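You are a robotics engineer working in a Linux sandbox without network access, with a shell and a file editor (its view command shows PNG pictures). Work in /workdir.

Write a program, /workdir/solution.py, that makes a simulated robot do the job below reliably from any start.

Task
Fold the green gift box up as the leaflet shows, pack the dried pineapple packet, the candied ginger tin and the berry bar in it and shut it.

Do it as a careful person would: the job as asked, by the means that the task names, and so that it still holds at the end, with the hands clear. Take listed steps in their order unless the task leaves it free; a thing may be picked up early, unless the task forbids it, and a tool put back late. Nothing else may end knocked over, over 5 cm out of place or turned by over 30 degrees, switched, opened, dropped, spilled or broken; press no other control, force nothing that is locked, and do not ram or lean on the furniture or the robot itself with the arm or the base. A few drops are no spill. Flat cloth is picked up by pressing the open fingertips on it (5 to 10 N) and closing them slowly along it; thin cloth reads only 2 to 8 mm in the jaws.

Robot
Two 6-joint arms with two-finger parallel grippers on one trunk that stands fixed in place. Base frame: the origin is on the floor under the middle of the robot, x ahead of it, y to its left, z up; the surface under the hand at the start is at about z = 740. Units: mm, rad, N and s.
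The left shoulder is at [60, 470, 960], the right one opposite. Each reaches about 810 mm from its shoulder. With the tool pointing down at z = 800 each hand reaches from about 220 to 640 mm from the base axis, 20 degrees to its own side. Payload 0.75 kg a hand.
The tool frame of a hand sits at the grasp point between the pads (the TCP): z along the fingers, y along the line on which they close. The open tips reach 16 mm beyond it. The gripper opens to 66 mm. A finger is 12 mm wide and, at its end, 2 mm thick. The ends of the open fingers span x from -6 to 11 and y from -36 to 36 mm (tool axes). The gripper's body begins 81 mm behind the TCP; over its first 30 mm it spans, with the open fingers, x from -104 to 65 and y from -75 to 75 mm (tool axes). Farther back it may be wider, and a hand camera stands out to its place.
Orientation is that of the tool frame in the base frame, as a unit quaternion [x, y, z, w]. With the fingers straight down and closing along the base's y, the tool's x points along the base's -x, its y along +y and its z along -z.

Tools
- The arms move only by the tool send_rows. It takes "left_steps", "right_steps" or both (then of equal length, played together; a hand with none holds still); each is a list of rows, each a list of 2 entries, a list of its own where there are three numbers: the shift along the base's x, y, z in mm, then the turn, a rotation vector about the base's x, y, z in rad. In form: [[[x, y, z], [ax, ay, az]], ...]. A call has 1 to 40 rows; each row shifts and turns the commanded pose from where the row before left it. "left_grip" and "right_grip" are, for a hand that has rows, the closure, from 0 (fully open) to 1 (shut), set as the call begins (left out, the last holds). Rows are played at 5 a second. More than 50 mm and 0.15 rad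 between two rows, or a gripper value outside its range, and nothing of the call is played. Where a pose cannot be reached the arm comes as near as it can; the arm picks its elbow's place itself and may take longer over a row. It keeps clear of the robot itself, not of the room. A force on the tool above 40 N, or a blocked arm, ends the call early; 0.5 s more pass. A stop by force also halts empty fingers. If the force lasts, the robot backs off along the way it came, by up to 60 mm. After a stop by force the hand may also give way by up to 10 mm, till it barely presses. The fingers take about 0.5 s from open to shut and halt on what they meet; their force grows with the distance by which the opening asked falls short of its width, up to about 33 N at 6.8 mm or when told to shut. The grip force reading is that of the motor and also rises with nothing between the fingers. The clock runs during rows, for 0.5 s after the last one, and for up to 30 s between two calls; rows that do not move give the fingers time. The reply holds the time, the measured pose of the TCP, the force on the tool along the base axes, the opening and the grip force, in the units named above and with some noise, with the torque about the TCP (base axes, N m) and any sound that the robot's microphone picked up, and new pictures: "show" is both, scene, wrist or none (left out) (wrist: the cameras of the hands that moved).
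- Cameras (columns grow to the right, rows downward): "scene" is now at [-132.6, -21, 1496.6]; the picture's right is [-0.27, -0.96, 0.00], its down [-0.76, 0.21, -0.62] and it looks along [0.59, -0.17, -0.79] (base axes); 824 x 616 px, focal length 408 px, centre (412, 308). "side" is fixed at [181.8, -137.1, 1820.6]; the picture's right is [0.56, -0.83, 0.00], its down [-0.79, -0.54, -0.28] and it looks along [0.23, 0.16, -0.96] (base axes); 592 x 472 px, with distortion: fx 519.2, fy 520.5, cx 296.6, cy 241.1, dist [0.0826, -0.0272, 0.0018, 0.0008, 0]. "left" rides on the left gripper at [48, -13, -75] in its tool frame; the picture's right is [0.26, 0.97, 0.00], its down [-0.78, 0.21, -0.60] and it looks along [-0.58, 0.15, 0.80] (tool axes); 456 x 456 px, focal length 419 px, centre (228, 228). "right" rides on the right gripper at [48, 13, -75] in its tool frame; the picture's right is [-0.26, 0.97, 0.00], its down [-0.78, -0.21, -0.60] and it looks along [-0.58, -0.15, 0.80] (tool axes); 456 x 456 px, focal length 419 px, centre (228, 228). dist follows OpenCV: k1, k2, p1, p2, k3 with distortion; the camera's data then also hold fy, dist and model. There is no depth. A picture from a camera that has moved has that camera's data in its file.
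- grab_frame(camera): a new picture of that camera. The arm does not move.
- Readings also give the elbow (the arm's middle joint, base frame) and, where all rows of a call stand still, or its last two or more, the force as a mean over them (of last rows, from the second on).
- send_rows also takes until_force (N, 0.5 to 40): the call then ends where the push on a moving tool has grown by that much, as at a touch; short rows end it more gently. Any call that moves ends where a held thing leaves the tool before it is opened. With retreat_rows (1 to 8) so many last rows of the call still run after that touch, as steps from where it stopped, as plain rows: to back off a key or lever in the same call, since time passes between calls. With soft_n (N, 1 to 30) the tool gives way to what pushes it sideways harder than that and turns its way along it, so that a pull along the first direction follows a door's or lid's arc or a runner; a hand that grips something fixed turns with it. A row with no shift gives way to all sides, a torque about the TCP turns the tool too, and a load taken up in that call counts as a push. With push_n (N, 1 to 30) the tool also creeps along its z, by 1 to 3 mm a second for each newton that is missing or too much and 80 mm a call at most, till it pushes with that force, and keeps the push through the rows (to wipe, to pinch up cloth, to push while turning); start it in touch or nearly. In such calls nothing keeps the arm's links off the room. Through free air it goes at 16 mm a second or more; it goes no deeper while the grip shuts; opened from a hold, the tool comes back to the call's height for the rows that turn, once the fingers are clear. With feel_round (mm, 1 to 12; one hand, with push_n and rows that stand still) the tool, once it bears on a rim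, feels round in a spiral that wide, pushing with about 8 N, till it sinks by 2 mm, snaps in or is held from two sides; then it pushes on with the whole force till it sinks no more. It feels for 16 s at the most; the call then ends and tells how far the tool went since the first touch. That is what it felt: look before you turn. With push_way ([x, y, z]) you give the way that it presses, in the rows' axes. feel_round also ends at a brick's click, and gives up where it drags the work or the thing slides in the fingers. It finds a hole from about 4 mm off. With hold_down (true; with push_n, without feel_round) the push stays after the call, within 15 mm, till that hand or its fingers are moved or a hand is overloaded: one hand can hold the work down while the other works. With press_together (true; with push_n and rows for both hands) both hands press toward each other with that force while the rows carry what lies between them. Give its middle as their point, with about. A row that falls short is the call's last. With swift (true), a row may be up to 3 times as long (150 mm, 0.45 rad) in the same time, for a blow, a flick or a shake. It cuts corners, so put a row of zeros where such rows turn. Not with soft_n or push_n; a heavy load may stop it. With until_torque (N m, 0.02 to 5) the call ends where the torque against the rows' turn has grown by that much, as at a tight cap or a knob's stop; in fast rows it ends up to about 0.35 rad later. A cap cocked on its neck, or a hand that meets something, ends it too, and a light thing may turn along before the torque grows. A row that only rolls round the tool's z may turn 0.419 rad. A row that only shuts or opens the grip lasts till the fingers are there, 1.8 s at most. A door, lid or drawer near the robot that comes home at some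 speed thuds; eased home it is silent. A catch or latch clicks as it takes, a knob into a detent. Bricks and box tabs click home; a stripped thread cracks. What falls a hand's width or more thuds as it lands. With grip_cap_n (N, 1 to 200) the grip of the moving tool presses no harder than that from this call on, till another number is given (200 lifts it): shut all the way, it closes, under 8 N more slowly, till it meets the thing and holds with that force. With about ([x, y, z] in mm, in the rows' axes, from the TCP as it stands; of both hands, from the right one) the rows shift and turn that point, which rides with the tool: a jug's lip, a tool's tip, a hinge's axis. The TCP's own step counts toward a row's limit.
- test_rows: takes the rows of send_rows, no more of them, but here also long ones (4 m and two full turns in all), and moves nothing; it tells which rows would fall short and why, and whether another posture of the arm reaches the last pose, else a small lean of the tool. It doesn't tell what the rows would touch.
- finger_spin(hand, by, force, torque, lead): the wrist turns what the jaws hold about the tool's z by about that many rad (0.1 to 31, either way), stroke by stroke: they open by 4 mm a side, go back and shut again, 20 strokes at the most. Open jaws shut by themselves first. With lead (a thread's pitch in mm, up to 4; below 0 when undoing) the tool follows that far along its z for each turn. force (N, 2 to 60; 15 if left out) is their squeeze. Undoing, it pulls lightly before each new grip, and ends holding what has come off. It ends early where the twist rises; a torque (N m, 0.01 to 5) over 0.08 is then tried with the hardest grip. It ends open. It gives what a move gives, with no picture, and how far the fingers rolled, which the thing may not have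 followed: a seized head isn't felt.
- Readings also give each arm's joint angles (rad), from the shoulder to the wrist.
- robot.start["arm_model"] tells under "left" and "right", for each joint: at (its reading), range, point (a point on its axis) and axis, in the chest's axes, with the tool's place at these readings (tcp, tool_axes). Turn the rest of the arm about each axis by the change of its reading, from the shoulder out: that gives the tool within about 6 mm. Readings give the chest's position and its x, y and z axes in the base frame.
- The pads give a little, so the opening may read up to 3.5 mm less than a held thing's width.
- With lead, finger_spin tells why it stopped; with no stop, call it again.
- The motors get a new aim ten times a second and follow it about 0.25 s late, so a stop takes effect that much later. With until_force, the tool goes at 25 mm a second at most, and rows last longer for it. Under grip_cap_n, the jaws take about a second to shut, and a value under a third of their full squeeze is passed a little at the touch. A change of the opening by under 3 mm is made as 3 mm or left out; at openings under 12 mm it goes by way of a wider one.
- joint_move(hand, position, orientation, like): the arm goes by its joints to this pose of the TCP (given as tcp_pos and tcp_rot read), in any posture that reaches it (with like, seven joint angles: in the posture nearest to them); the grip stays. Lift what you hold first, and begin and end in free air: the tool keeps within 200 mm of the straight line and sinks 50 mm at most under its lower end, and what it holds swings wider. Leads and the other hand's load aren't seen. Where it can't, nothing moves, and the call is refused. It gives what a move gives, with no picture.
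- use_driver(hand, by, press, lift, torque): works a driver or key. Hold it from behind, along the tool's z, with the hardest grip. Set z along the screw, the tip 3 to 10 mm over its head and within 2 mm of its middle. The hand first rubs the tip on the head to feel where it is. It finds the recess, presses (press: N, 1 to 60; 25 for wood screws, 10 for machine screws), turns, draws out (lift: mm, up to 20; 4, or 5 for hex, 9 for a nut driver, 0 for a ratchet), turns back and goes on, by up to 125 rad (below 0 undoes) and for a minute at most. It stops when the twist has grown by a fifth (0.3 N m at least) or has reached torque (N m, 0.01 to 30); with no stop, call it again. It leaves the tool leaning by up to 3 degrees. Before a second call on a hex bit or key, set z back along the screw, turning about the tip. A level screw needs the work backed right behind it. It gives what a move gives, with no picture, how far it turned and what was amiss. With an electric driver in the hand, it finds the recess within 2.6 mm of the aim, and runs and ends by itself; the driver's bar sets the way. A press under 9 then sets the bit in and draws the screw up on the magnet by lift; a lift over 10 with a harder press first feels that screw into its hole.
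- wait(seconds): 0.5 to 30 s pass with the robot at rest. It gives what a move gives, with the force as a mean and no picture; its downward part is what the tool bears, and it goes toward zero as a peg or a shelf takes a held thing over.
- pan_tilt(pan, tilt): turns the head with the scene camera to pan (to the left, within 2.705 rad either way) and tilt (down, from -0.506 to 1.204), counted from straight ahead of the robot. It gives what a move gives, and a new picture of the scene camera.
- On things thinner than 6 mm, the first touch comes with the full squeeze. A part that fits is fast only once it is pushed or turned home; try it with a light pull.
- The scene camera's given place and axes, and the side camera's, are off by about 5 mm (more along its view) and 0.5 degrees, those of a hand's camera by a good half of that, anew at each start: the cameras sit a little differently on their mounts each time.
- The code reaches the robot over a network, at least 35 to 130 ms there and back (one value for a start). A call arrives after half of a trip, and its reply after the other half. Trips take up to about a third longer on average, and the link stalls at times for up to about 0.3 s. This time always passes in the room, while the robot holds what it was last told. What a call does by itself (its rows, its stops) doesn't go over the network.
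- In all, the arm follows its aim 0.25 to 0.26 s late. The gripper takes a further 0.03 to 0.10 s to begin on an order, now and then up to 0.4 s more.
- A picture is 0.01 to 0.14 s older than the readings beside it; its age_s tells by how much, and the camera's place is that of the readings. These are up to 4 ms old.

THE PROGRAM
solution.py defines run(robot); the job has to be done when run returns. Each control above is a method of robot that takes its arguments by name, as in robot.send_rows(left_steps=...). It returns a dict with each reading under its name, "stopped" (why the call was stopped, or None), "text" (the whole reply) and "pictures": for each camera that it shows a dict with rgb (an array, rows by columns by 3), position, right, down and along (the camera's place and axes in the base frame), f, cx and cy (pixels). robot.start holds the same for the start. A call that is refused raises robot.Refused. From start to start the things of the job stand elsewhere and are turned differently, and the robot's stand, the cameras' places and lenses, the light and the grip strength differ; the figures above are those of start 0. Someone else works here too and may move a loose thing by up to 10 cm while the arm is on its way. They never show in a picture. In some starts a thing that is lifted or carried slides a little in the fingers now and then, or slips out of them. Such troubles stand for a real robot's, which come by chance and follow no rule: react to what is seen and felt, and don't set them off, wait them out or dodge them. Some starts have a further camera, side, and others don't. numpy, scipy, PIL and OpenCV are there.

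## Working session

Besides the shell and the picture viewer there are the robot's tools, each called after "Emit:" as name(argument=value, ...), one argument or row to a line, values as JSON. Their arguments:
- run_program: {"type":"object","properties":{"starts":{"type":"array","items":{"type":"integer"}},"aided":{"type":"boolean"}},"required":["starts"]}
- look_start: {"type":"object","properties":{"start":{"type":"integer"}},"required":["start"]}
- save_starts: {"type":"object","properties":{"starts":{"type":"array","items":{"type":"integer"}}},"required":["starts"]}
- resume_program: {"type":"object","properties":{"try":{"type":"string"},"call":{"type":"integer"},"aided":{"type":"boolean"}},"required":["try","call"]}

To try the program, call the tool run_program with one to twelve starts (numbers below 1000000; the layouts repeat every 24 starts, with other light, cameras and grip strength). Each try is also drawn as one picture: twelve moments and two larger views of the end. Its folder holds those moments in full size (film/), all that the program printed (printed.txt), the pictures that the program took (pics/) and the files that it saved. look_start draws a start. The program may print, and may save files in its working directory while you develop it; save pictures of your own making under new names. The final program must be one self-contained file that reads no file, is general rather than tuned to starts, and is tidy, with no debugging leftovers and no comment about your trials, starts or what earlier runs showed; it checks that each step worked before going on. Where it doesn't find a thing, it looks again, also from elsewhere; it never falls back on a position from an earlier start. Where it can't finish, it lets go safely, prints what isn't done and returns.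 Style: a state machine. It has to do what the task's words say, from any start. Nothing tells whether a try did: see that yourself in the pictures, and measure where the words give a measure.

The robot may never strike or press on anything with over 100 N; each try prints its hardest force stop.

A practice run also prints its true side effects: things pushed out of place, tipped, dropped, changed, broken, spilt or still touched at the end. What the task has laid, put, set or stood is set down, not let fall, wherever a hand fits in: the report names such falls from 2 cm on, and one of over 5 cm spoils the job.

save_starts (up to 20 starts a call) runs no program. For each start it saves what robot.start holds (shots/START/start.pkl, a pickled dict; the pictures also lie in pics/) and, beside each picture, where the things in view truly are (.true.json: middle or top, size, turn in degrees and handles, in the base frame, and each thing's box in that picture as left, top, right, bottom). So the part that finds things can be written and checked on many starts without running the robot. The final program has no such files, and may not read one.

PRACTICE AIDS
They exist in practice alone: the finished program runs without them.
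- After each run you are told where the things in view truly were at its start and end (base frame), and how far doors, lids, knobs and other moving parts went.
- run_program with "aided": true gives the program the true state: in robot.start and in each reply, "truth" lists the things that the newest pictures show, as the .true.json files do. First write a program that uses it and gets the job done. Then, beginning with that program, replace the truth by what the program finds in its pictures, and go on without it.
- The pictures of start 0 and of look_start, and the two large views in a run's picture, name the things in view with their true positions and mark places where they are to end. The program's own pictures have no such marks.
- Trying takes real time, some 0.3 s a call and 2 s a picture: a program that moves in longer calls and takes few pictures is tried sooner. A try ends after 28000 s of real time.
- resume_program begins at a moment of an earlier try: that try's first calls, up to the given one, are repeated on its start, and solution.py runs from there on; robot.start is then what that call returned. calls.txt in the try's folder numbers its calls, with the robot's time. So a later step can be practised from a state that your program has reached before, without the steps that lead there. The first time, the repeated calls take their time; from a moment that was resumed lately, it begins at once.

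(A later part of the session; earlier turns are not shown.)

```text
truly, parts that move: green gift box back wall turns from 90 (shut) to 0 (open) degrees: -0 at the start, -3.4 to 144.9 on the way, 91.1 at the end; green gift box right back ear turns from 90 (shut) to 0 (open) degrees: 0 at the start, -14.9 to 152.6 on the way, 89.5 at the end; green gift box lid turns from 90 (shut) to 0 (open) degrees: -0 at the start, -82.6 to 91.3 on the way, 91.3 at the end; green gift box right outer wall turns from 90 (shut) to 0 (open) degrees: -0 at the start, -0.7 to 90.5 on the way, 89.5 at the end; green gift box right lid wing turns from 90 (shut) to 0 (open) degrees: 0 at the start, -0.1 to 148.5 on the way, 88.8 at the end; green gift box left back ear turns from 90 (shut) to 0 (open) degrees: 0 at the start, -14.9 to 152.5 on the way, 89.4 at the end; green gift box right wall top turns from 90 (shut) to 0 (open) degrees: -0 at the start, -0.5 to 103.2 on the way, 97.1 at the end; green gift box front wall turns from 90 (shut) to 0 (open) degrees: 0 at the start, 0 to 149.3 on the way, 89.3 at the end
Trouble while trying to align: a move fell short: stopped in row 5 (left hand): the held thing left the tool; the commanded pose is now the measured one
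Trouble while trying to pack the goods: a move fell short: stopped in row 8 (left hand): the held thing left the tool; the commanded pose is now the measured one
Trouble while trying to pack the goods: the pineapple packet is not where it was
Done: the box is folded, packed and shut

start 5110: the program ran to its end; ended at 1812 s after 724 calls; force stops 0; side effects: none; picture: runs/105_start5110/film.png
truly, at the start (base frame, mm): green gift box middle [460.0, -219.0, 741.0], turned -178.0 degrees; dried pineapple packet middle [384.0, -49.0, 753.0], turned -11.0 degrees; green gift box inside top [461.0, -223.0, 742.0], turned -178.0 degrees; candied ginger tin middle [518.0, 109.0, 753.0], turned -97.0 degrees; berry bar middle [612.0, 119.0, 750.0], turned -179.0 degrees; chard marker middle [465.0, 225.0, 775.0], turned -90.0 degrees; filler cap middle [380.0, 190.0, 749.0], turned -90.0 degrees; green gift box right outer wall middle [350.0, -222.0, 741.0], turned to -0.0 degrees (shut 90.0, open 0.0); green gift box right wall top middle [322.0, -223.0, 741.0], turned to -0.0 degrees (shut 90.0, open 0.0); kale marker middle [515.0, 225.0, 775.0], turned -90.0 degrees; green gift box right back ear middle [358.0, -297.0, 741.0], turned to 0.0 degrees (shut 90.0, open 0.0); green gift box right front ear middle [353.0, -148.0, 741.0], turned to -0.0 degrees (shut 90.0, open 0.0); level float middle [375.0, 265.0, 781.0], turned -90.0 degrees; green gift box right inner wall middle [296.0, -224.0, 741.0], turned to -0.0 degrees (shut 90.0, open 0.0); green gift box back wall middle [463.0, -295.0, 741.0], turned to -0.0 degrees (shut 90.0, open 0.0); green gift box front wall middle [458.0, -143.0, 741.0], turned to 0.0 degrees (shut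 90.0, open 0.0)
truly, at the end (base frame, mm): green gift box middle [365.0, 36.0, 741.0], turned -90.0 degrees; dried pineapple packet middle [362.0, 28.0, 755.0], turned 91.0 degrees; green gift box inside top [369.0, 36.0, 742.0], turned -90.0 degrees; candied ginger tin middle [368.0, -19.0, 755.0], turned 173.0 degrees; berry bar middle [365.0, 76.0, 752.0], turned 90.0 degrees; level float middle [375.0, 265.0, 781.0], turned -90.0 degrees; green gift box left wall top middle [365.0, 120.0, 791.0], turned to 92.4 degrees (shut 90.0, open 0.0); filler cap middle [381.0, 197.0, 749.0], turned -84.0 degrees; chard marker middle [465.0, 225.0, 775.0], turned -90.0 degrees; green gift box left front ear middle [336.0, 119.0, 765.0], turned to 89.4 degrees (shut 90.0, open 0.0); green gift box left outer wall middle [365.0, 122.0, 766.0], turned to 89.5 degrees (shut 90.0, open 0.0); green gift box left lid wing middle [364.0, 114.0, 771.0], turned to 88.8 degrees (shut 90.0, open 0.0); green gift box left inner wall middle [365.0, 117.0, 767.0], turned to 86.8 degrees (shut 90.0, open 0.0); green gift box left back ear middle [393.0, 119.0, 764.0], turned to 89.4 degrees (shut 90.0, open 0.0); kale marker middle [515.0, 225.0, 775.0], turned -90.0 degrees; green gift box lid middle [365.0, 36.0, 789.0], turned to 91.1 degrees (shut 90.0, open 0.0)
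truly, parts that move: green gift box right outer wall turns from 90 (shut) to 0 (open) degrees: -0 at the start, -2.3 to 90.5 on the way, 89.5 at the end; green gift box right wall top turns from 90 (shut) to 0 (open) degrees: -0 at the start, -0.7 to 101.1 on the way, 95.8 at the end; green gift box right back ear turns from 90 (shut) to 0 (open) degrees: 0 at the start, -9.8 to 153.2 on the way, 89.5 at the end; green gift box right front ear turns from 90 (shut) to 0 (open) degrees: -0 at the start, -23.6 to 151.2 on the way, 89.4 at the end; green gift box right inner wall turns from 90 (shut) to 0 (open) degrees: -0 at the start, -0 to 106.1 on the way, 83.3 at the end; green gift box back wall turns from 90 (shut) to 0 (open) degrees: -0 at the start, -3.3 to 142.4 on the way, 91.3 at the end; green gift box front wall turns from 90 (shut) to 0 (open) degrees: 0 at the start, 0 to 151.1 on the way, 89.2 at the end; green gift box right lid wing turns from 90 (shut) to 0 (open) degrees: 0 at the start, 0 to 149 on the way, 88.7 at the end
Done: the box is folded, packed and shut

start 5111: the program ran to its end; ended at 1738 s after 708 calls; force stops 0; side effects: none; picture: runs/105_start5111/film.png
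truly, at the start (base frame, mm): green gift box middle [491.0, -248.0, 741.0], turned -110.0 degrees; dried pineapple packet middle [401.0, 39.0, 753.0], turned -80.0 degrees; green gift box inside top [495.0, -250.0, 742.0], turned -110.0 degrees; candied ginger tin middle [615.0, 87.0, 753.0], turned -91.0 degrees; berry bar middle [494.0, 113.0, 750.0], turned -130.0 degrees; green gift box front wall middle [420.0, -223.0, 741.0], turned to 0.0 degrees (shut 90.0, open 0.0); green gift box left front ear middle [456.0, -124.0, 741.0], turned to -0.0 degrees (shut 90.0, open 0.0); filler cap middle [380.0, 190.0, 749.0], turned -90.0 degrees; green gift box right front ear middle [385.0, -323.0, 741.0], turned to -0.0 degrees (shut 90.0, open 0.0); chard marker middle [465.0, 225.0, 775.0], turned -90.0 degrees; green gift box left outer wall middle [528.0, -144.0, 741.0], turned to -0.0 degrees (shut 90.0, open 0.0); level float middle [375.0, 265.0, 781.0], turned -90.0 degrees; green gift box right outer wall middle [453.0, -353.0, 741.0], turned to -0.0 degrees (shut 90.0, open 0.0); green gift box left wall top middle [537.0, -118.0, 741.0], turned to -0.0 degrees (shut 90.0, open 0.0); kale marker middle [515.0, 225.0, 775.0], turned -90.0 degrees; green gift box right wall top middle [444.0, -379.0, 741.0], turned to -0.0 degrees (shut 90.0, open 0.0)
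truly, at the end (base frame, mm): green gift box middle [366.0, 34.0, 741.0], turned -86.0 degrees; candied ginger tin middle [371.0, -12.0, 755.0], turned 33.0 degrees; berry bar middle [366.0, 76.0, 752.0], turned -86.0 degrees; level float middle [375.0, 265.0, 781.0], turned -90.0 degrees; green gift box left wall top middle [361.0, 118.0, 791.0], turned to 95.0 degrees (shut 90.0, open 0.0); filler cap middle [380.0, 190.0, 749.0], turned -90.0 degrees; chard marker middle [465.0, 225.0, 775.0], turned -90.0 degrees; green gift box left outer wall middle [361.0, 120.0, 766.0], turned to 89.5 degrees (shut 90.0, open 0.0); green gift box left front ear middle [331.0, 116.0, 765.0], turned to 89.4 degrees (shut 90.0, open 0.0); green gift box left lid wing middle [360.0, 112.0, 771.0], turned to 88.8 degrees (shut 90.0, open 0.0); green gift box left inner wall middle [361.0, 115.0, 766.0], turned to 84.1 degrees (shut 90.0, open 0.0); green gift box left back ear middle [389.0, 119.0, 764.0], turned to 89.4 degrees (shut 90.0, open 0.0); kale marker middle [515.0, 225.0, 775.0], turned -90.0 degrees; green gift box lid middle [366.0, 34.0, 789.0], turned to 91.5 degrees (shut 90.0, open 0.0); green gift box right wall top middle [371.0, -49.0, 791.0], turned to 96.2 degrees (shut 90.0, open 0.0); green gift box front wall middle [315.0, 31.0, 766.0], turned to 89.3 degrees (shut 90.0, open 0.0)
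truly, parts that move: green gift box front wall turns from 90 (shut) to 0 (open) degrees: 0 at the start, 0 to 148.9 on the way, 89.3 at the end; green gift box left front ear turns from 90 (shut) to 0 (open) degrees: -0 at the start, -17.4 to 151 on the way, 89.4 at the end; green gift box right front ear turns from 90 (shut) to 0 (open) degrees: -0 at the start, -17.4 to 152.4 on the way, 89.4 at the end; green gift box left outer wall turns from 90 (shut) to 0 (open) degrees: -0 at the start, -0.2 to 90.5 on the way, 89.5 at the end; green gift box right outer wall turns from 90 (shut) to 0 (open) degrees: -0 at the start, -0.3 to 90.5 on the way, 89.5 at the end; green gift box left wall top turns from 90 (shut) to 0 (open) degrees: -0 at the start, -0.8 to 103.9 on the way, 95 at the end; green gift box right wall top turns from 90 (shut) to 0 (open) degrees: -0 at the start, -0.6 to 102.3 on the way, 96.2 at the end; green gift box right inner wall turns from 90 (shut) to 0 (open) degrees: -0 at the start, -0 to 95.5 on the way, 82.9 at the end
Done: the box is folded, packed and shut

start 3025: the program ran to its end; ended at 1856 s after 742 calls; force stops 0; side effects: none; picture: runs/105_start3025/film.png
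truly, at the start (base frame, mm): green gift box middle [383.0, -311.0, 741.0], turned -135.0 degrees; dried pineapple packet middle [336.0, 113.0, 753.0], turned 71.0 degrees; green gift box inside top [386.0, -314.0, 742.0], turned -135.0 degrees; candied ginger tin middle [601.0, 30.0, 753.0], turned -96.0 degrees; berry bar middle [275.0, -17.0, 750.0], turned 93.0 degrees; green gift box front wall middle [329.0, -258.0, 741.0], turned to 0.0 degrees (shut 90.0, open 0.0); green gift box right outer wall middle [305.0, -390.0, 741.0], turned to -0.0 degrees (shut 90.0, open 0.0); green gift box right front ear middle [256.0, -334.0, 741.0], turned to -0.0 degrees (shut 90.0, open 0.0); green gift box back wall middle [437.0, -365.0, 741.0], turned to -0.0 degrees (shut 90.0, open 0.0); green gift box right wall top middle [286.0, -409.0, 741.0], turned to -0.0 degrees (shut 90.0, open 0.0); green gift box right back ear middle [362.0, -438.0, 741.0], turned to 0.0 degrees (shut 90.0, open 0.0); green gift box right inner wall middle [267.0, -428.0, 741.0], turned to -0.0 degrees (shut 90.0, open 0.0); green gift box left outer wall middle [461.0, -232.0, 741.0], turned to -0.0 degrees (shut 90.0, open 0.0); green gift box left front ear middle [404.0, -184.0, 741.0], turned to -0.0 degrees (shut 90.0, open 0.0); green gift box left back ear middle [510.0, -288.0, 741.0], turned to 0.0 degrees (shut 90.0, open 0.0); green gift box lid middle [490.0, -417.0, 741.0], turned to -0.0 degrees (shut 90.0, open 0.0)
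truly, at the end (base frame, mm): green gift box middle [365.0, 27.0, 741.0], turned -91.0 degrees; candied ginger tin middle [364.0, -21.0, 755.0], turned 141.0 degrees; berry bar middle [365.0, 68.0, 752.0], turned 91.0 degrees; chard marker middle [365.0, 225.0, 775.0], turned -90.0 degrees; kale marker middle [415.0, 225.0, 775.0], turned -90.0 degrees; level float middle [275.0, 265.0, 781.0], turned -90.0 degrees; lamp post middle [531.0, 252.0, 835.0], turned -90.0 degrees; green gift box left wall top middle [366.0, 110.0, 791.0], turned to 90.1 degrees (shut 90.0, open 0.0); filler cap middle [280.0, 190.0, 749.0], turned -90.0 degrees; basil marker middle [465.0, 225.0, 775.0], turned -90.0 degrees; lamp post middle [531.0, 198.0, 835.0], turned -90.0 degrees; green gift box left front ear middle [337.0, 111.0, 765.0], turned to 89.4 degrees (shut 90.0, open 0.0); green gift box left outer wall middle [366.0, 113.0, 766.0], turned to 89.5 degrees (shut 90.0, open 0.0); green gift box left lid wing middle [365.0, 105.0, 771.0], turned to 88.8 degrees (shut 90.0, open 0.0); green gift box left inner wall middle [366.0, 108.0, 767.0], turned to 89.1 degrees (shut 90.0, open 0.0); parts holder middle [450.0, 225.0, 758.0], turned -90.0 degrees
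truly, parts that move: green gift box front wall turns from 90 (shut) to 0 (open) degrees: 0 at the start, 0 to 150.6 on the way, 89.3 at the end; green gift box right outer wall turns from 90 (shut) to 0 (open) degrees: -0 at the start, -2.4 to 90.5 on the way, 89.5 at the end; green gift box right front ear turns from 90 (shut) to 0 (open) degrees: -0 at the start, -22 to 152 on the way, 89.4 at the end; green gift box back wall turns from 90 (shut) to 0 (open) degrees: -0 at the start, -3.4 to 146.9 on the way, 91 at the end; green gift box right wall top turns from 90 (shut) to 0 (open) degrees: -0 at the start, -0.6 to 100.5 on the way, 95.2 at the end; green gift box right back ear turns from 90 (shut) to 0 (open) degrees: 0 at the start, -22.3 to 151.6 on the way, 89.5 at the end; green gift box right inner wall turns from 90 (shut) to 0 (open) degrees: -0 at the start, -0 to 106.4 on the way, 83.9 at the end; green gift box left outer wall turns from 90 (shut) to 0 (open) degrees: -0 at the start, -1.7 to 90.3 on the way, 89.5 at the end
Trouble while trying to align: the berry bar is not where it was
Done: the box is folded, packed and shut

start 107: the program ran to its end; ended at 1759 s after 710 calls; force stops 0; side effects: none; picture: runs/105_start107/film.png
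truly, at the start (base frame, mm): green gift box middle [385.0, -115.0, 741.0], turned -119.0 degrees; dried pineapple packet middle [349.0, 198.0, 753.0], turned -146.0 degrees; green gift box inside top [389.0, -117.0, 742.0], turned -119.0 degrees; candied ginger tin middle [528.0, 168.0, 753.0], turned 15.0 degrees; berry bar middle [344.0, 99.0, 750.0], turned -102.0 degrees; green gift box back wall middle [452.0, -152.0, 741.0], turned to -0.0 degrees (shut 90.0, open 0.0); green gift box front wall middle [319.0, -78.0, 741.0], turned to 0.0 degrees (shut 90.0, open 0.0); green gift box left outer wall middle [439.0, -18.0, 741.0], turned to -0.0 degrees (shut 90.0, open 0.0); green gift box left back ear middle [501.0, -58.0, 741.0], turned to 0.0 degrees (shut 90.0, open 0.0); green gift box right outer wall middle [332.0, -212.0, 741.0], turned to -0.0 degrees (shut 90.0, open 0.0); green gift box left front ear middle [371.0, 13.0, 741.0], turned to -0.0 degrees (shut 90.0, open 0.0); green gift box left wall top middle [452.0, 6.0, 741.0], turned to -0.0 degrees (shut 90.0, open 0.0); green gift box right back ear middle [400.0, -243.0, 741.0], turned to 0.0 degrees (shut 90.0, open 0.0); chard marker middle [415.0, 325.0, 775.0], turned -90.0 degrees; green gift box right front ear middle [269.0, -171.0, 741.0], turned to -0.0 degrees (shut 90.0, open 0.0); filler cap middle [330.0, 290.0, 749.0], turned -90.0 degrees
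truly, at the end (base frame, mm): green gift box middle [360.0, 30.0, 741.0], turned -89.0 degrees; dried pineapple packet middle [361.0, 26.0, 755.0], turned 91.0 degrees; green gift box inside top [364.0, 30.0, 742.0], turned -89.0 degrees; berry bar middle [360.0, 73.0, 752.0], turned 92.0 degrees; filler cap middle [330.0, 290.0, 749.0], turned -90.0 degrees; chard marker middle [415.0, 325.0, 775.0], turned -90.0 degrees; level float middle [325.0, 365.0, 781.0], turned -90.0 degrees; green gift box left wall top middle [358.0, 114.0, 791.0], turned to 92.2 degrees (shut 90.0, open 0.0); kale marker middle [465.0, 325.0, 775.0], turned -90.0 degrees; green gift box left front ear middle [328.0, 113.0, 765.0], turned to 89.4 degrees (shut 90.0, open 0.0); green gift box left outer wall middle [358.0, 116.0, 766.0], turned to 89.5 degrees (shut 90.0, open 0.0); green gift box left lid wing middle [357.0, 108.0, 771.0], turned to 88.8 degrees (shut 90.0, open 0.0); green gift box left inner wall middle [358.0, 111.0, 767.0], turned to 86.9 degrees (shut 90.0, open 0.0); green gift box left back ear middle [386.0, 114.0, 764.0], turned to 89.4 degrees (shut 90.0, open 0.0); basil marker middle [515.0, 325.0, 775.0], turned -90.0 degrees; lamp post middle [581.0, 298.0, 835.0], turned -90.0 degrees
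truly, parts that move: green gift box back wall turns from 90 (shut) to 0 (open) degrees: -0 at the start, -3.6 to 145.4 on the way, 91 at the end; green gift box front wall turns from 90 (shut) to 0 (open) degrees: 0 at the start, 0 to 150.5 on the way, 89.4 at the end; green gift box left outer wall turns from 90 (shut) to 0 (open) degrees: -0 at the start, -1.5 to 90.5 on the way, 89.5 at the end; green gift box left back ear turns from 90 (shut) to 0 (open) degrees: 0 at the start, -17.7 to 151.6 on the way, 89.4 at the end; green gift box right outer wall turns from 90 (shut) to 0 (open) degrees: -0 at the start, -1.2 to 90.6 on the way, 89.5 at the end; green gift box left front ear turns from 90 (shut) to 0 (open) degrees: -0 at the start, -21.7 to 151.7 on the way, 89.4 at the end; green gift box left wall top turns from 90 (shut) to 0 (open) degrees: -0 at the start, -0.7 to 103.3 on the way, 92.2 at the end; green gift box right back ear turns from 90 (shut) to 0 (open) degrees: 0 at the start, -17.7 to 152.4 on the way, 89.4 at the end
Trouble while trying to align: the berry bar is not where it was
Done: the box is folded, packed and shut

start 3053: the program ran to its end; ended at 1652 s after 689 calls; force stops 0; side effects: none; picture: runs/105_start3053/film.png
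truly, at the start (base frame, mm): green gift box middle [361.0, -3.0, 741.0], turned -119.0 degrees; dried pineapple packet middle [524.0, 235.0, 753.0], turned -118.0 degrees; green gift box inside top [364.0, -5.0, 742.0], turned -119.0 degrees; candied ginger tin middle [405.0, 254.0, 753.0], turned -177.0 degrees; berry bar middle [605.0, 304.0, 750.0], turned 3.0 degrees; lamp post middle [531.0, 402.0, 835.0], turned -90.0 degrees; green gift box right outer wall middle [307.0, -100.0, 741.0], turned to -0.0 degrees (shut 90.0, open 0.0); green gift box back wall middle [427.0, -40.0, 741.0], turned to -0.0 degrees (shut 90.0, open 0.0); green gift box front wall middle [294.0, 33.0, 741.0], turned to 0.0 degrees (shut 90.0, open 0.0); lamp post middle [531.0, 348.0, 835.0], turned -90.0 degrees; green gift box right back ear middle [375.0, -131.0, 741.0], turned to 0.0 degrees (shut 90.0, open 0.0); green gift box right wall top middle [294.0, -124.0, 741.0], turned to -0.0 degrees (shut 90.0, open 0.0); green gift box right front ear middle [245.0, -60.0, 741.0], turned to -0.0 degrees (shut 90.0, open 0.0); green gift box right inner wall middle [281.0, -148.0, 741.0], turned to -0.0 degrees (shut 90.0, open 0.0); green gift box left outer wall middle [414.0, 94.0, 741.0], turned to -0.0 degrees (shut 90.0, open 0.0); green gift box lid middle [493.0, -76.0, 741.0], turned to -0.0 degrees (shut 90.0, open 0.0)
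truly, at the end (base frame, mm): green gift box middle [369.0, 33.0, 741.0], turned -92.0 degrees; dried pineapple packet middle [366.0, 26.0, 755.0], turned -93.0 degrees; green gift box inside top [373.0, 33.0, 742.0], turned -92.0 degrees; candied ginger tin middle [369.0, -20.0, 755.0], turned 89.0 degrees; berry bar middle [370.0, 71.0, 752.0], turned -92.0 degrees; chard marker middle [365.0, 375.0, 775.0], turned -90.0 degrees; filler cap middle [280.0, 340.0, 749.0], turned -90.0 degrees; kale marker middle [415.0, 375.0, 775.0], turned -90.0 degrees; green gift box left wall top middle [372.0, 117.0, 791.0], turned to 90.9 degrees (shut 90.0, open 0.0); lamp post middle [531.0, 348.0, 835.0], turned -90.0 degrees; level float middle [275.0, 415.0, 781.0], turned -90.0 degrees; green gift box left front ear middle [343.0, 117.0, 765.0], turned to 89.4 degrees (shut 90.0, open 0.0); green gift box left outer wall middle [372.0, 119.0, 766.0], turned to 89.5 degrees (shut 90.0, open 0.0); green gift box left lid wing middle [371.0, 111.0, 771.0], turned to 88.8 degrees (shut 90.0, open 0.0); basil marker middle [465.0, 375.0, 775.0], turned -90.0 degrees; green gift box left inner wall middle [372.0, 114.0, 767.0], turned to 88.3 degrees (shut 90.0, open 0.0)
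truly, parts that move: green gift box right outer wall turns from 90 (shut) to 0 (open) degrees: -0 at the start, -1.4 to 90.5 on the way, 89.5 at the end; green gift box back wall turns from 90 (shut) to 0 (open) degrees: -0 at the start, -3.2 to 144.2 on the way, 90.9 at the end; green gift box front wall turns from 90 (shut) to 0 (open) degrees: 0 at the start, 0 to 152.1 on the way, 89.4 at the end; green gift box right back ear turns from 90 (shut) to 0 (open) degrees: 0 at the start, -13.5 to 153.5 on the way, 89.4 at the end; green gift box right wall top turns from 90 (shut) to 0 (open) degrees: -0 at the start, -0.5 to 101.7 on the way, 94.7 at the end; green gift box right front ear turns from 90 (shut) to 0 (open) degrees: -0 at the start, -26.4 to 150.5 on the way, 89.4 at the end; green gift box right inner wall turns from 90 (shut) to 0 (open) degrees: -0 at the start, -0 to 106.5 on the way, 84.5 at the end; green gift box left outer wall turns from 90 (shut) to 0 (open) degrees: -0 at the start, -1.7 to 90.5 on the way, 89.5 at the end
Done: the box is folded, packed and shut

start 3056: the program ran to its end; ended at 1784 s after 714 calls; force stops 0; side effects: none; picture: runs/105_start3056/film.png
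truly, at the start (base frame, mm): green gift box middle [437.0, -212.0, 741.0], turned -166.0 degrees; dried pineapple packet middle [553.0, 91.0, 753.0], turned -95.0 degrees; green gift box inside top [438.0, -216.0, 742.0], turned -166.0 degrees; candied ginger tin middle [474.0, 217.0, 753.0], turned 128.0 degrees; berry bar middle [280.0, 49.0, 750.0], turned -97.0 degrees; green gift box right front ear middle [317.0, -167.0, 741.0], turned to -0.0 degrees (shut 90.0, open 0.0); green gift box right outer wall middle [330.0, -240.0, 741.0], turned to -0.0 degrees (shut 90.0, open 0.0); green gift box right wall top middle [303.0, -247.0, 741.0], turned to 0.0 degrees (shut 90.0, open 0.0); green gift box right inner wall middle [277.0, -254.0, 741.0], turned to 0.0 degrees (shut 90.0, open 0.0); green gift box front wall middle [418.0, -139.0, 741.0], turned to -0.0 degrees (shut 90.0, open 0.0); green gift box right back ear middle [354.0, -311.0, 741.0], turned to 0.0 degrees (shut 90.0, open 0.0); green gift box back wall middle [456.0, -286.0, 741.0], turned to 0.0 degrees (shut 90.0, open 0.0); filler cap middle [280.0, 290.0, 749.0], turned -90.0 degrees; green gift box left front ear middle [521.0, -114.0, 741.0], turned to -0.0 degrees (shut 90.0, open 0.0); chard marker middle [365.0, 325.0, 775.0], turned -90.0 degrees; green gift box left outer wall middle [545.0, -185.0, 741.0], turned to 0.0 degrees (shut 90.0, open 0.0)
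truly, at the end (base frame, mm): green gift box middle [371.0, 38.0, 741.0], turned -91.0 degrees; dried pineapple packet middle [370.0, 31.0, 755.0], turned -92.0 degrees; candied ginger tin middle [372.0, -14.0, 755.0], turned 36.0 degrees; berry bar middle [373.0, 77.0, 752.0], turned 88.0 degrees; chard marker middle [365.0, 325.0, 775.0], turned -90.0 degrees; kale marker middle [415.0, 325.0, 775.0], turned -90.0 degrees; filler cap middle [280.0, 290.0, 749.0], turned -90.0 degrees; green gift box left wall top middle [373.0, 122.0, 791.0], turned to 94.3 degrees (shut 90.0, open 0.0); level float middle [275.0, 365.0, 781.0], turned -90.0 degrees; lamp post middle [531.0, 298.0, 835.0], turned -90.0 degrees; basil marker middle [465.0, 325.0, 775.0], turned -90.0 degrees; green gift box left front ear middle [344.0, 123.0, 765.0], turned to 89.4 degrees (shut 90.0, open 0.0); green gift box left outer wall middle [373.0, 124.0, 766.0], turned to 89.5 degrees (shut 90.0, open 0.0); green gift box left lid wing middle [372.0, 116.0, 771.0], turned to 88.8 degrees (shut 90.0, open 0.0); lamp post middle [531.0, 352.0, 835.0], turned -90.0 degrees; green gift box left inner wall middle [373.0, 119.0, 766.0], turned to 84.9 degrees (shut 90.0, open 0.0)
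truly, parts that move: green gift box right front ear turns from 90 (shut) to 0 (open) degrees: -0 at the start, -17.3 to 151.3 on the way, 89.4 at the end; green gift box right outer wall turns from 90 (shut) to 0 (open) degrees: -0 at the start, -2.7 to 90.5 on the way, 89.5 at the end; green gift box right wall top turns from 90 (shut) to 0 (open) degrees: 0 at the start, -0.6 to 102.9 on the way, 95.4 at the end; green gift box right inner wall turns from 90 (shut) to 0 (open) degrees: 0 at the start, 0 to 107.9 on the way, 84.2 at the end; green gift box front wall turns from 90 (shut) to 0 (open) degrees: -0 at the start, -0 to 148.9 on the way, 89.6 at the end; green gift box right back ear turns from 90 (shut) to 0 (open) degrees: 0 at the start, -11.8 to 153 on the way, 89.4 at the end; green gift box back wall turns from 90 (shut) to 0 (open) degrees: 0 at the start, -3.2 to 143.4 on the way, 90.9 at the end; green gift box left front ear turns from 90 (shut) to 0 (open) degrees: -0 at the start, -17.3 to 151.2 on the way, 89.4 at the end
Trouble while trying to pack the goods: the pineapple packet is not where it was
Done: the box is folded, packed and shut

start 3005: the program ran to its end; ended at 1677 s after 695 calls; force stops 0; side effects: none; picture: runs/105_start3005/film.png
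truly, at the start (base frame, mm): green gift box middle [361.0, -3.0, 741.0], turned -119.0 degrees; dried pineapple packet middle [524.0, 235.0, 753.0], turned -118.0 degrees; green gift box inside top [364.0, -5.0, 742.0], turned -119.0 degrees; candied ginger tin middle [405.0, 254.0, 753.0], turned -177.0 degrees; berry bar middle [605.0, 304.0, 750.0], turned 3.0 degrees; lamp post middle [531.0, 348.0, 835.0], turned -90.0 degrees; lamp post middle [531.0, 402.0, 835.0], turned -90.0 degrees; basil marker middle [465.0, 375.0, 775.0], turned -90.0 degrees; kale marker middle [415.0, 375.0, 775.0], turned -90.0 degrees; chard marker middle [365.0, 375.0, 775.0], turned -90.0 degrees; parts holder middle [450.0, 375.0, 758.0], turned -90.0 degrees; filler cap middle [280.0, 340.0, 749.0], turned -90.0 degrees; level float middle [275.0, 415.0, 781.0], turned -90.0 degrees; green gift box left inner wall middle [440.0, 141.0, 741.0], turned to -0.0 degrees (shut 90.0, open 0.0); green gift box right front ear middle [245.0, -60.0, 741.0], turned to -0.0 degrees (shut 90.0, open 0.0); green gift box right outer wall middle [307.0, -100.0, 741.0], turned to -0.0 degrees (shut 90.0, open 0.0)
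truly, at the end (base frame, mm): green gift box middle [369.0, 28.0, 741.0], turned -89.0 degrees; dried pineapple packet middle [367.0, 23.0, 755.0], turned -88.0 degrees; green gift box inside top [373.0, 28.0, 742.0], turned -89.0 degrees; candied ginger tin middle [370.0, -21.0, 755.0], turned 99.0 degrees; berry bar middle [367.0, 70.0, 752.0], turned -89.0 degrees; chard marker middle [365.0, 375.0, 775.0], turned -90.0 degrees; filler cap middle [280.0, 340.0, 749.0], turned -90.0 degrees; kale marker middle [415.0, 375.0, 775.0], turned -90.0 degrees; green gift box left wall top middle [367.0, 112.0, 791.0], turned to 94.0 degrees (shut 90.0, open 0.0); lamp post middle [531.0, 348.0, 835.0], turned -90.0 degrees; level float middle [275.0, 415.0, 781.0], turned -90.0 degrees; green gift box left front ear middle [338.0, 111.0, 765.0], turned to 89.4 degrees (shut 90.0, open 0.0); basil marker middle [465.0, 375.0, 775.0], turned -90.0 degrees; green gift box left outer wall middle [367.0, 114.0, 766.0], turned to 89.5 degrees (shut 90.0, open 0.0); green gift box left lid wing middle [366.0, 106.0, 771.0], turned to 88.8 degrees (shut 90.0, open 0.0); green gift box left inner wall middle [367.0, 109.0, 766.0], turned to 85.1 degrees (shut 90.0, open 0.0)
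truly, parts that move: green gift box left inner wall turns from 90 (shut) to 0 (open) degrees: -0 at the start, -0 to 109.5 on the way, 85.1 at the end; green gift box right front ear turns from 90 (shut) to 0 (open) degrees: -0 at the start, -19.1 to 150.5 on the way, 89.4 at the end; green gift box right outer wall turns from 90 (shut) to 0 (open) degrees: -0 at the start, -1.1 to 90.5 on the way, 89.5 at the end; green gift box left front ear turns from 90 (shut) to 0 (open) degrees: -0 at the start, -19.1 to 149.5 on the way, 89.4 at the end; green gift box right inner wall turns from 90 (shut) to 0 (open) degrees: -0 at the start, -0.1 to 95.7 on the way, 82.7 at the end; green gift box left wall top turns from 90 (shut) to 0 (open) degrees: -0 at the start, -0.7 to 103.5 on the way, 94 at the end; green gift box back wall turns from 90 (shut) to 0 (open) degrees: -0 at the start, -3.1 to 143 on the way, 90.9 at the end; green gift box front wall turns from 90 (shut) to 0 (open) degrees: 0 at the start, 0 to 149.6 on the way, 89.3 at the end
Trouble while trying to pack the goods: the berry bar is not where it was
Done: the box is folded, packed and shut

start 5100: the program ran to its end; ended at 1743 s after 719 calls; force stops 0; side effects: none; picture: runs/105_start5100/film.png
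truly, at the start (base frame, mm): green gift box middle [368.0, 4.0, 741.0], turned -112.0 degrees; dried pineapple packet middle [271.0, 241.0, 753.0], turned 171.0 degrees; green gift box inside top [371.0, 3.0, 742.0], turned -112.0 degrees; candied ginger tin middle [461.0, 250.0, 753.0], turned 5.0 degrees; berry bar middle [564.0, 260.0, 750.0], turned 122.0 degrees; green gift box right outer wall middle [326.0, -99.0, 741.0], turned to -0.0 degrees (shut 90.0, open 0.0); lamp post middle [531.0, 402.0, 835.0], turned -90.0 degrees; green gift box front wall middle [297.0, 32.0, 741.0], turned to 0.0 degrees (shut 90.0, open 0.0); green gift box back wall middle [438.0, -24.0, 741.0], turned to -0.0 degrees (shut 90.0, open 0.0); lamp post middle [531.0, 348.0, 835.0], turned -90.0 degrees; green gift box right wall top middle [316.0, -124.0, 741.0], turned to -0.0 degrees (shut 90.0, open 0.0); green gift box right front ear middle [259.0, -66.0, 741.0], turned to -0.0 degrees (shut 90.0, open 0.0); green gift box right back ear middle [398.0, -121.0, 741.0], turned to 0.0 degrees (shut 90.0, open 0.0); green gift box right inner wall middle [306.0, -149.0, 741.0], turned to -0.0 degrees (shut 90.0, open 0.0); green gift box left outer wall middle [409.0, 107.0, 741.0], turned to -0.0 degrees (shut 90.0, open 0.0); kale marker middle [415.0, 375.0, 775.0], turned -90.0 degrees
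truly, at the end (base frame, mm): green gift box middle [369.0, 32.0, 741.0], turned -90.0 degrees; dried pineapple packet middle [368.0, 30.0, 755.0], turned 90.0 degrees; green gift box inside top [373.0, 32.0, 742.0], turned -90.0 degrees; candied ginger tin middle [371.0, -13.0, 755.0], turned 91.0 degrees; berry bar middle [372.0, 68.0, 752.0], turned 88.0 degrees; chard marker middle [365.0, 375.0, 775.0], turned -90.0 degrees; kale marker middle [415.0, 375.0, 775.0], turned -90.0 degrees; filler cap middle [280.0, 340.0, 749.0], turned -90.0 degrees; green gift box left wall top middle [368.0, 116.0, 791.0], turned to 91.0 degrees (shut 90.0, open 0.0); lamp post middle [531.0, 348.0, 835.0], turned -90.0 degrees; basil marker middle [465.0, 375.0, 775.0], turned -90.0 degrees; green gift box left outer wall middle [368.0, 118.0, 766.0], turned to 89.5 degrees (shut 90.0, open 0.0); green gift box left front ear middle [339.0, 116.0, 765.0], turned to 89.4 degrees (shut 90.0, open 0.0); green gift box left lid wing middle [368.0, 110.0, 771.0], turned to 88.8 degrees (shut 90.0, open 0.0); level float middle [275.0, 415.0, 781.0], turned -90.0 degrees; green gift box left inner wall middle [369.0, 113.0, 767.0], turned to 88.2 degrees (shut 90.0, open 0.0)
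truly, parts that move: green gift box right outer wall turns from 90 (shut) to 0 (open) degrees: -0 at the start, -1.6 to 90.5 on the way, 89.5 at the end; green gift box front wall turns from 90 (shut) to 0 (open) degrees: 0 at the start, 0 to 151.4 on the way, 89.3 at the end; green gift box back wall turns from 90 (shut) to 0 (open) degrees: -0 at the start, -3.4 to 145 on the way, 90.9 at the end; green gift box right wall top turns from 90 (shut) to 0 (open) degrees: -0 at the start, -0.6 to 102.4 on the way, 95.8 at the end; green gift box right front ear turns from 90 (shut) to 0 (open) degrees: -0 at the start, -24.2 to 151.6 on the way, 89.4 at the end; green gift box right back ear turns from 90 (shut) to 0 (open) degrees: 0 at the start, -15.1 to 152.8 on the way, 89.5 at the end; green gift box right inner wall turns from 90 (shut) to 0 (open) degrees: -0 at the start, -0 to 101.8 on the way, 83.3 at the end; green gift box left outer wall turns from 90 (shut) to 0 (open) degrees: -0 at the start, -0.6 to 90.6 on the way, 89.5 at the end
Trouble while trying to pack the goods: the left hand has met something
Done: the box is folded, packed and shut

start 5094: the program ran to its end; ended at 1940 s after 782 calls; force stops 0; side effects: none; picture: runs/105_start5094/film.png
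truly, at the start (base frame, mm): green gift box middle [455.0, -132.0, 741.0], turned 133.0 degrees; dried pineapple packet middle [357.0, 119.0, 753.0], turned -177.0 degrees; green gift box inside top [452.0, -135.0, 742.0], turned 133.0 degrees; candied ginger tin middle [534.0, 16.0, 753.0], turned -109.0 degrees; berry bar middle [268.0, 44.0, 750.0], turned -133.0 degrees; green gift box lid middle [345.0, -236.0, 741.0], turned to -0.0 degrees (shut 90.0, open 0.0); green gift box back wall middle [399.0, -185.0, 741.0], turned to -0.0 degrees (shut 90.0, open 0.0); green gift box right lid wing middle [278.0, -168.0, 741.0], turned to 0.0 degrees (shut 90.0, open 0.0); green gift box tuck flap middle [293.0, -285.0, 741.0], turned to -0.0 degrees (shut 90.0, open 0.0); green gift box right inner wall middle [341.0, -12.0, 741.0], turned to -0.0 degrees (shut 90.0, open 0.0); green gift box left lid wing middle [410.0, -307.0, 741.0], turned to 0.0 degrees (shut 90.0, open 0.0); green gift box right back ear middle [328.0, -107.0, 741.0], turned to 0.0 degrees (shut 90.0, open 0.0); green gift box left back ear middle [473.0, -260.0, 741.0], turned to 0.0 degrees (shut 90.0, open 0.0); green gift box right wall top middle [360.0, -32.0, 741.0], turned to -0.0 degrees (shut 90.0, open 0.0); chard marker middle [365.0, 275.0, 775.0], turned -90.0 degrees; lamp post middle [531.0, 248.0, 835.0], turned -90.0 degrees
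truly, at the end (base frame, mm): green gift box middle [356.0, 37.0, 741.0], turned -89.0 degrees; dried pineapple packet middle [359.0, 30.0, 755.0], turned 89.0 degrees; candied ginger tin middle [356.0, -10.0, 755.0], turned -122.0 degrees; berry bar middle [354.0, 77.0, 752.0], turned 90.0 degrees; chard marker middle [365.0, 275.0, 775.0], turned -90.0 degrees; kale marker middle [415.0, 275.0, 775.0], turned -90.0 degrees; level float middle [275.0, 315.0, 781.0], turned -90.0 degrees; filler cap middle [280.0, 240.0, 749.0], turned -90.0 degrees; green gift box left wall top middle [355.0, 121.0, 791.0], turned to 91.3 degrees (shut 90.0, open 0.0); lamp post middle [531.0, 248.0, 835.0], turned -90.0 degrees; basil marker middle [465.0, 275.0, 775.0], turned -90.0 degrees; lamp post middle [531.0, 302.0, 835.0], turned -90.0 degrees; green gift box left front ear middle [326.0, 120.0, 765.0], turned to 89.4 degrees (shut 90.0, open 0.0); green gift box left outer wall middle [355.0, 123.0, 766.0], turned to 89.5 degrees (shut 90.0, open 0.0); green gift box left lid wing middle [354.0, 115.0, 771.0], turned to 88.8 degrees (shut 90.0, open 0.0); green gift box left inner wall middle [355.0, 118.0, 767.0], turned to 87.8 degrees (shut 90.0, open 0.0)
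truly, parts that move: green gift box lid turns from 90 (shut) to 0 (open) degrees: -0 at the start, -85.2 to 91 on the way, 91 at the end; green gift box back wall turns from 90 (shut) to 0 (open) degrees: -0 at the start, -3.1 to 146 on the way, 91.3 at the end; green gift box right lid wing turns from 90 (shut) to 0 (open) degrees: 0 at the start, 0 to 147.6 on the way, 88.2 at the end; green gift box tuck flap turns from 90 (shut) to 0 (open) degrees: -0 at the start, -22.1 to 124.2 on the way, 88.5 at the end; green gift box right inner wall turns from 90 (shut) to 0 (open) degrees: -0 at the start, -0.1 to 107 on the way, 84.1 at the end; green gift box left lid wing turns from 90 (shut) to 0 (open) degrees: 0 at the start, -1.9 to 147.9 on the way, 88.8 at the end; green gift box right back ear turns from 90 (shut) to 0 (open) degrees: 0 at the start, -19.5 to 152.9 on the way, 89.5 at the end; green gift box left back ear turns from 90 (shut) to 0 (open) degrees: 0 at the start, -19.5 to 151.6 on the way, 89.4 at the end
Done: the box is folded, packed and shut
```

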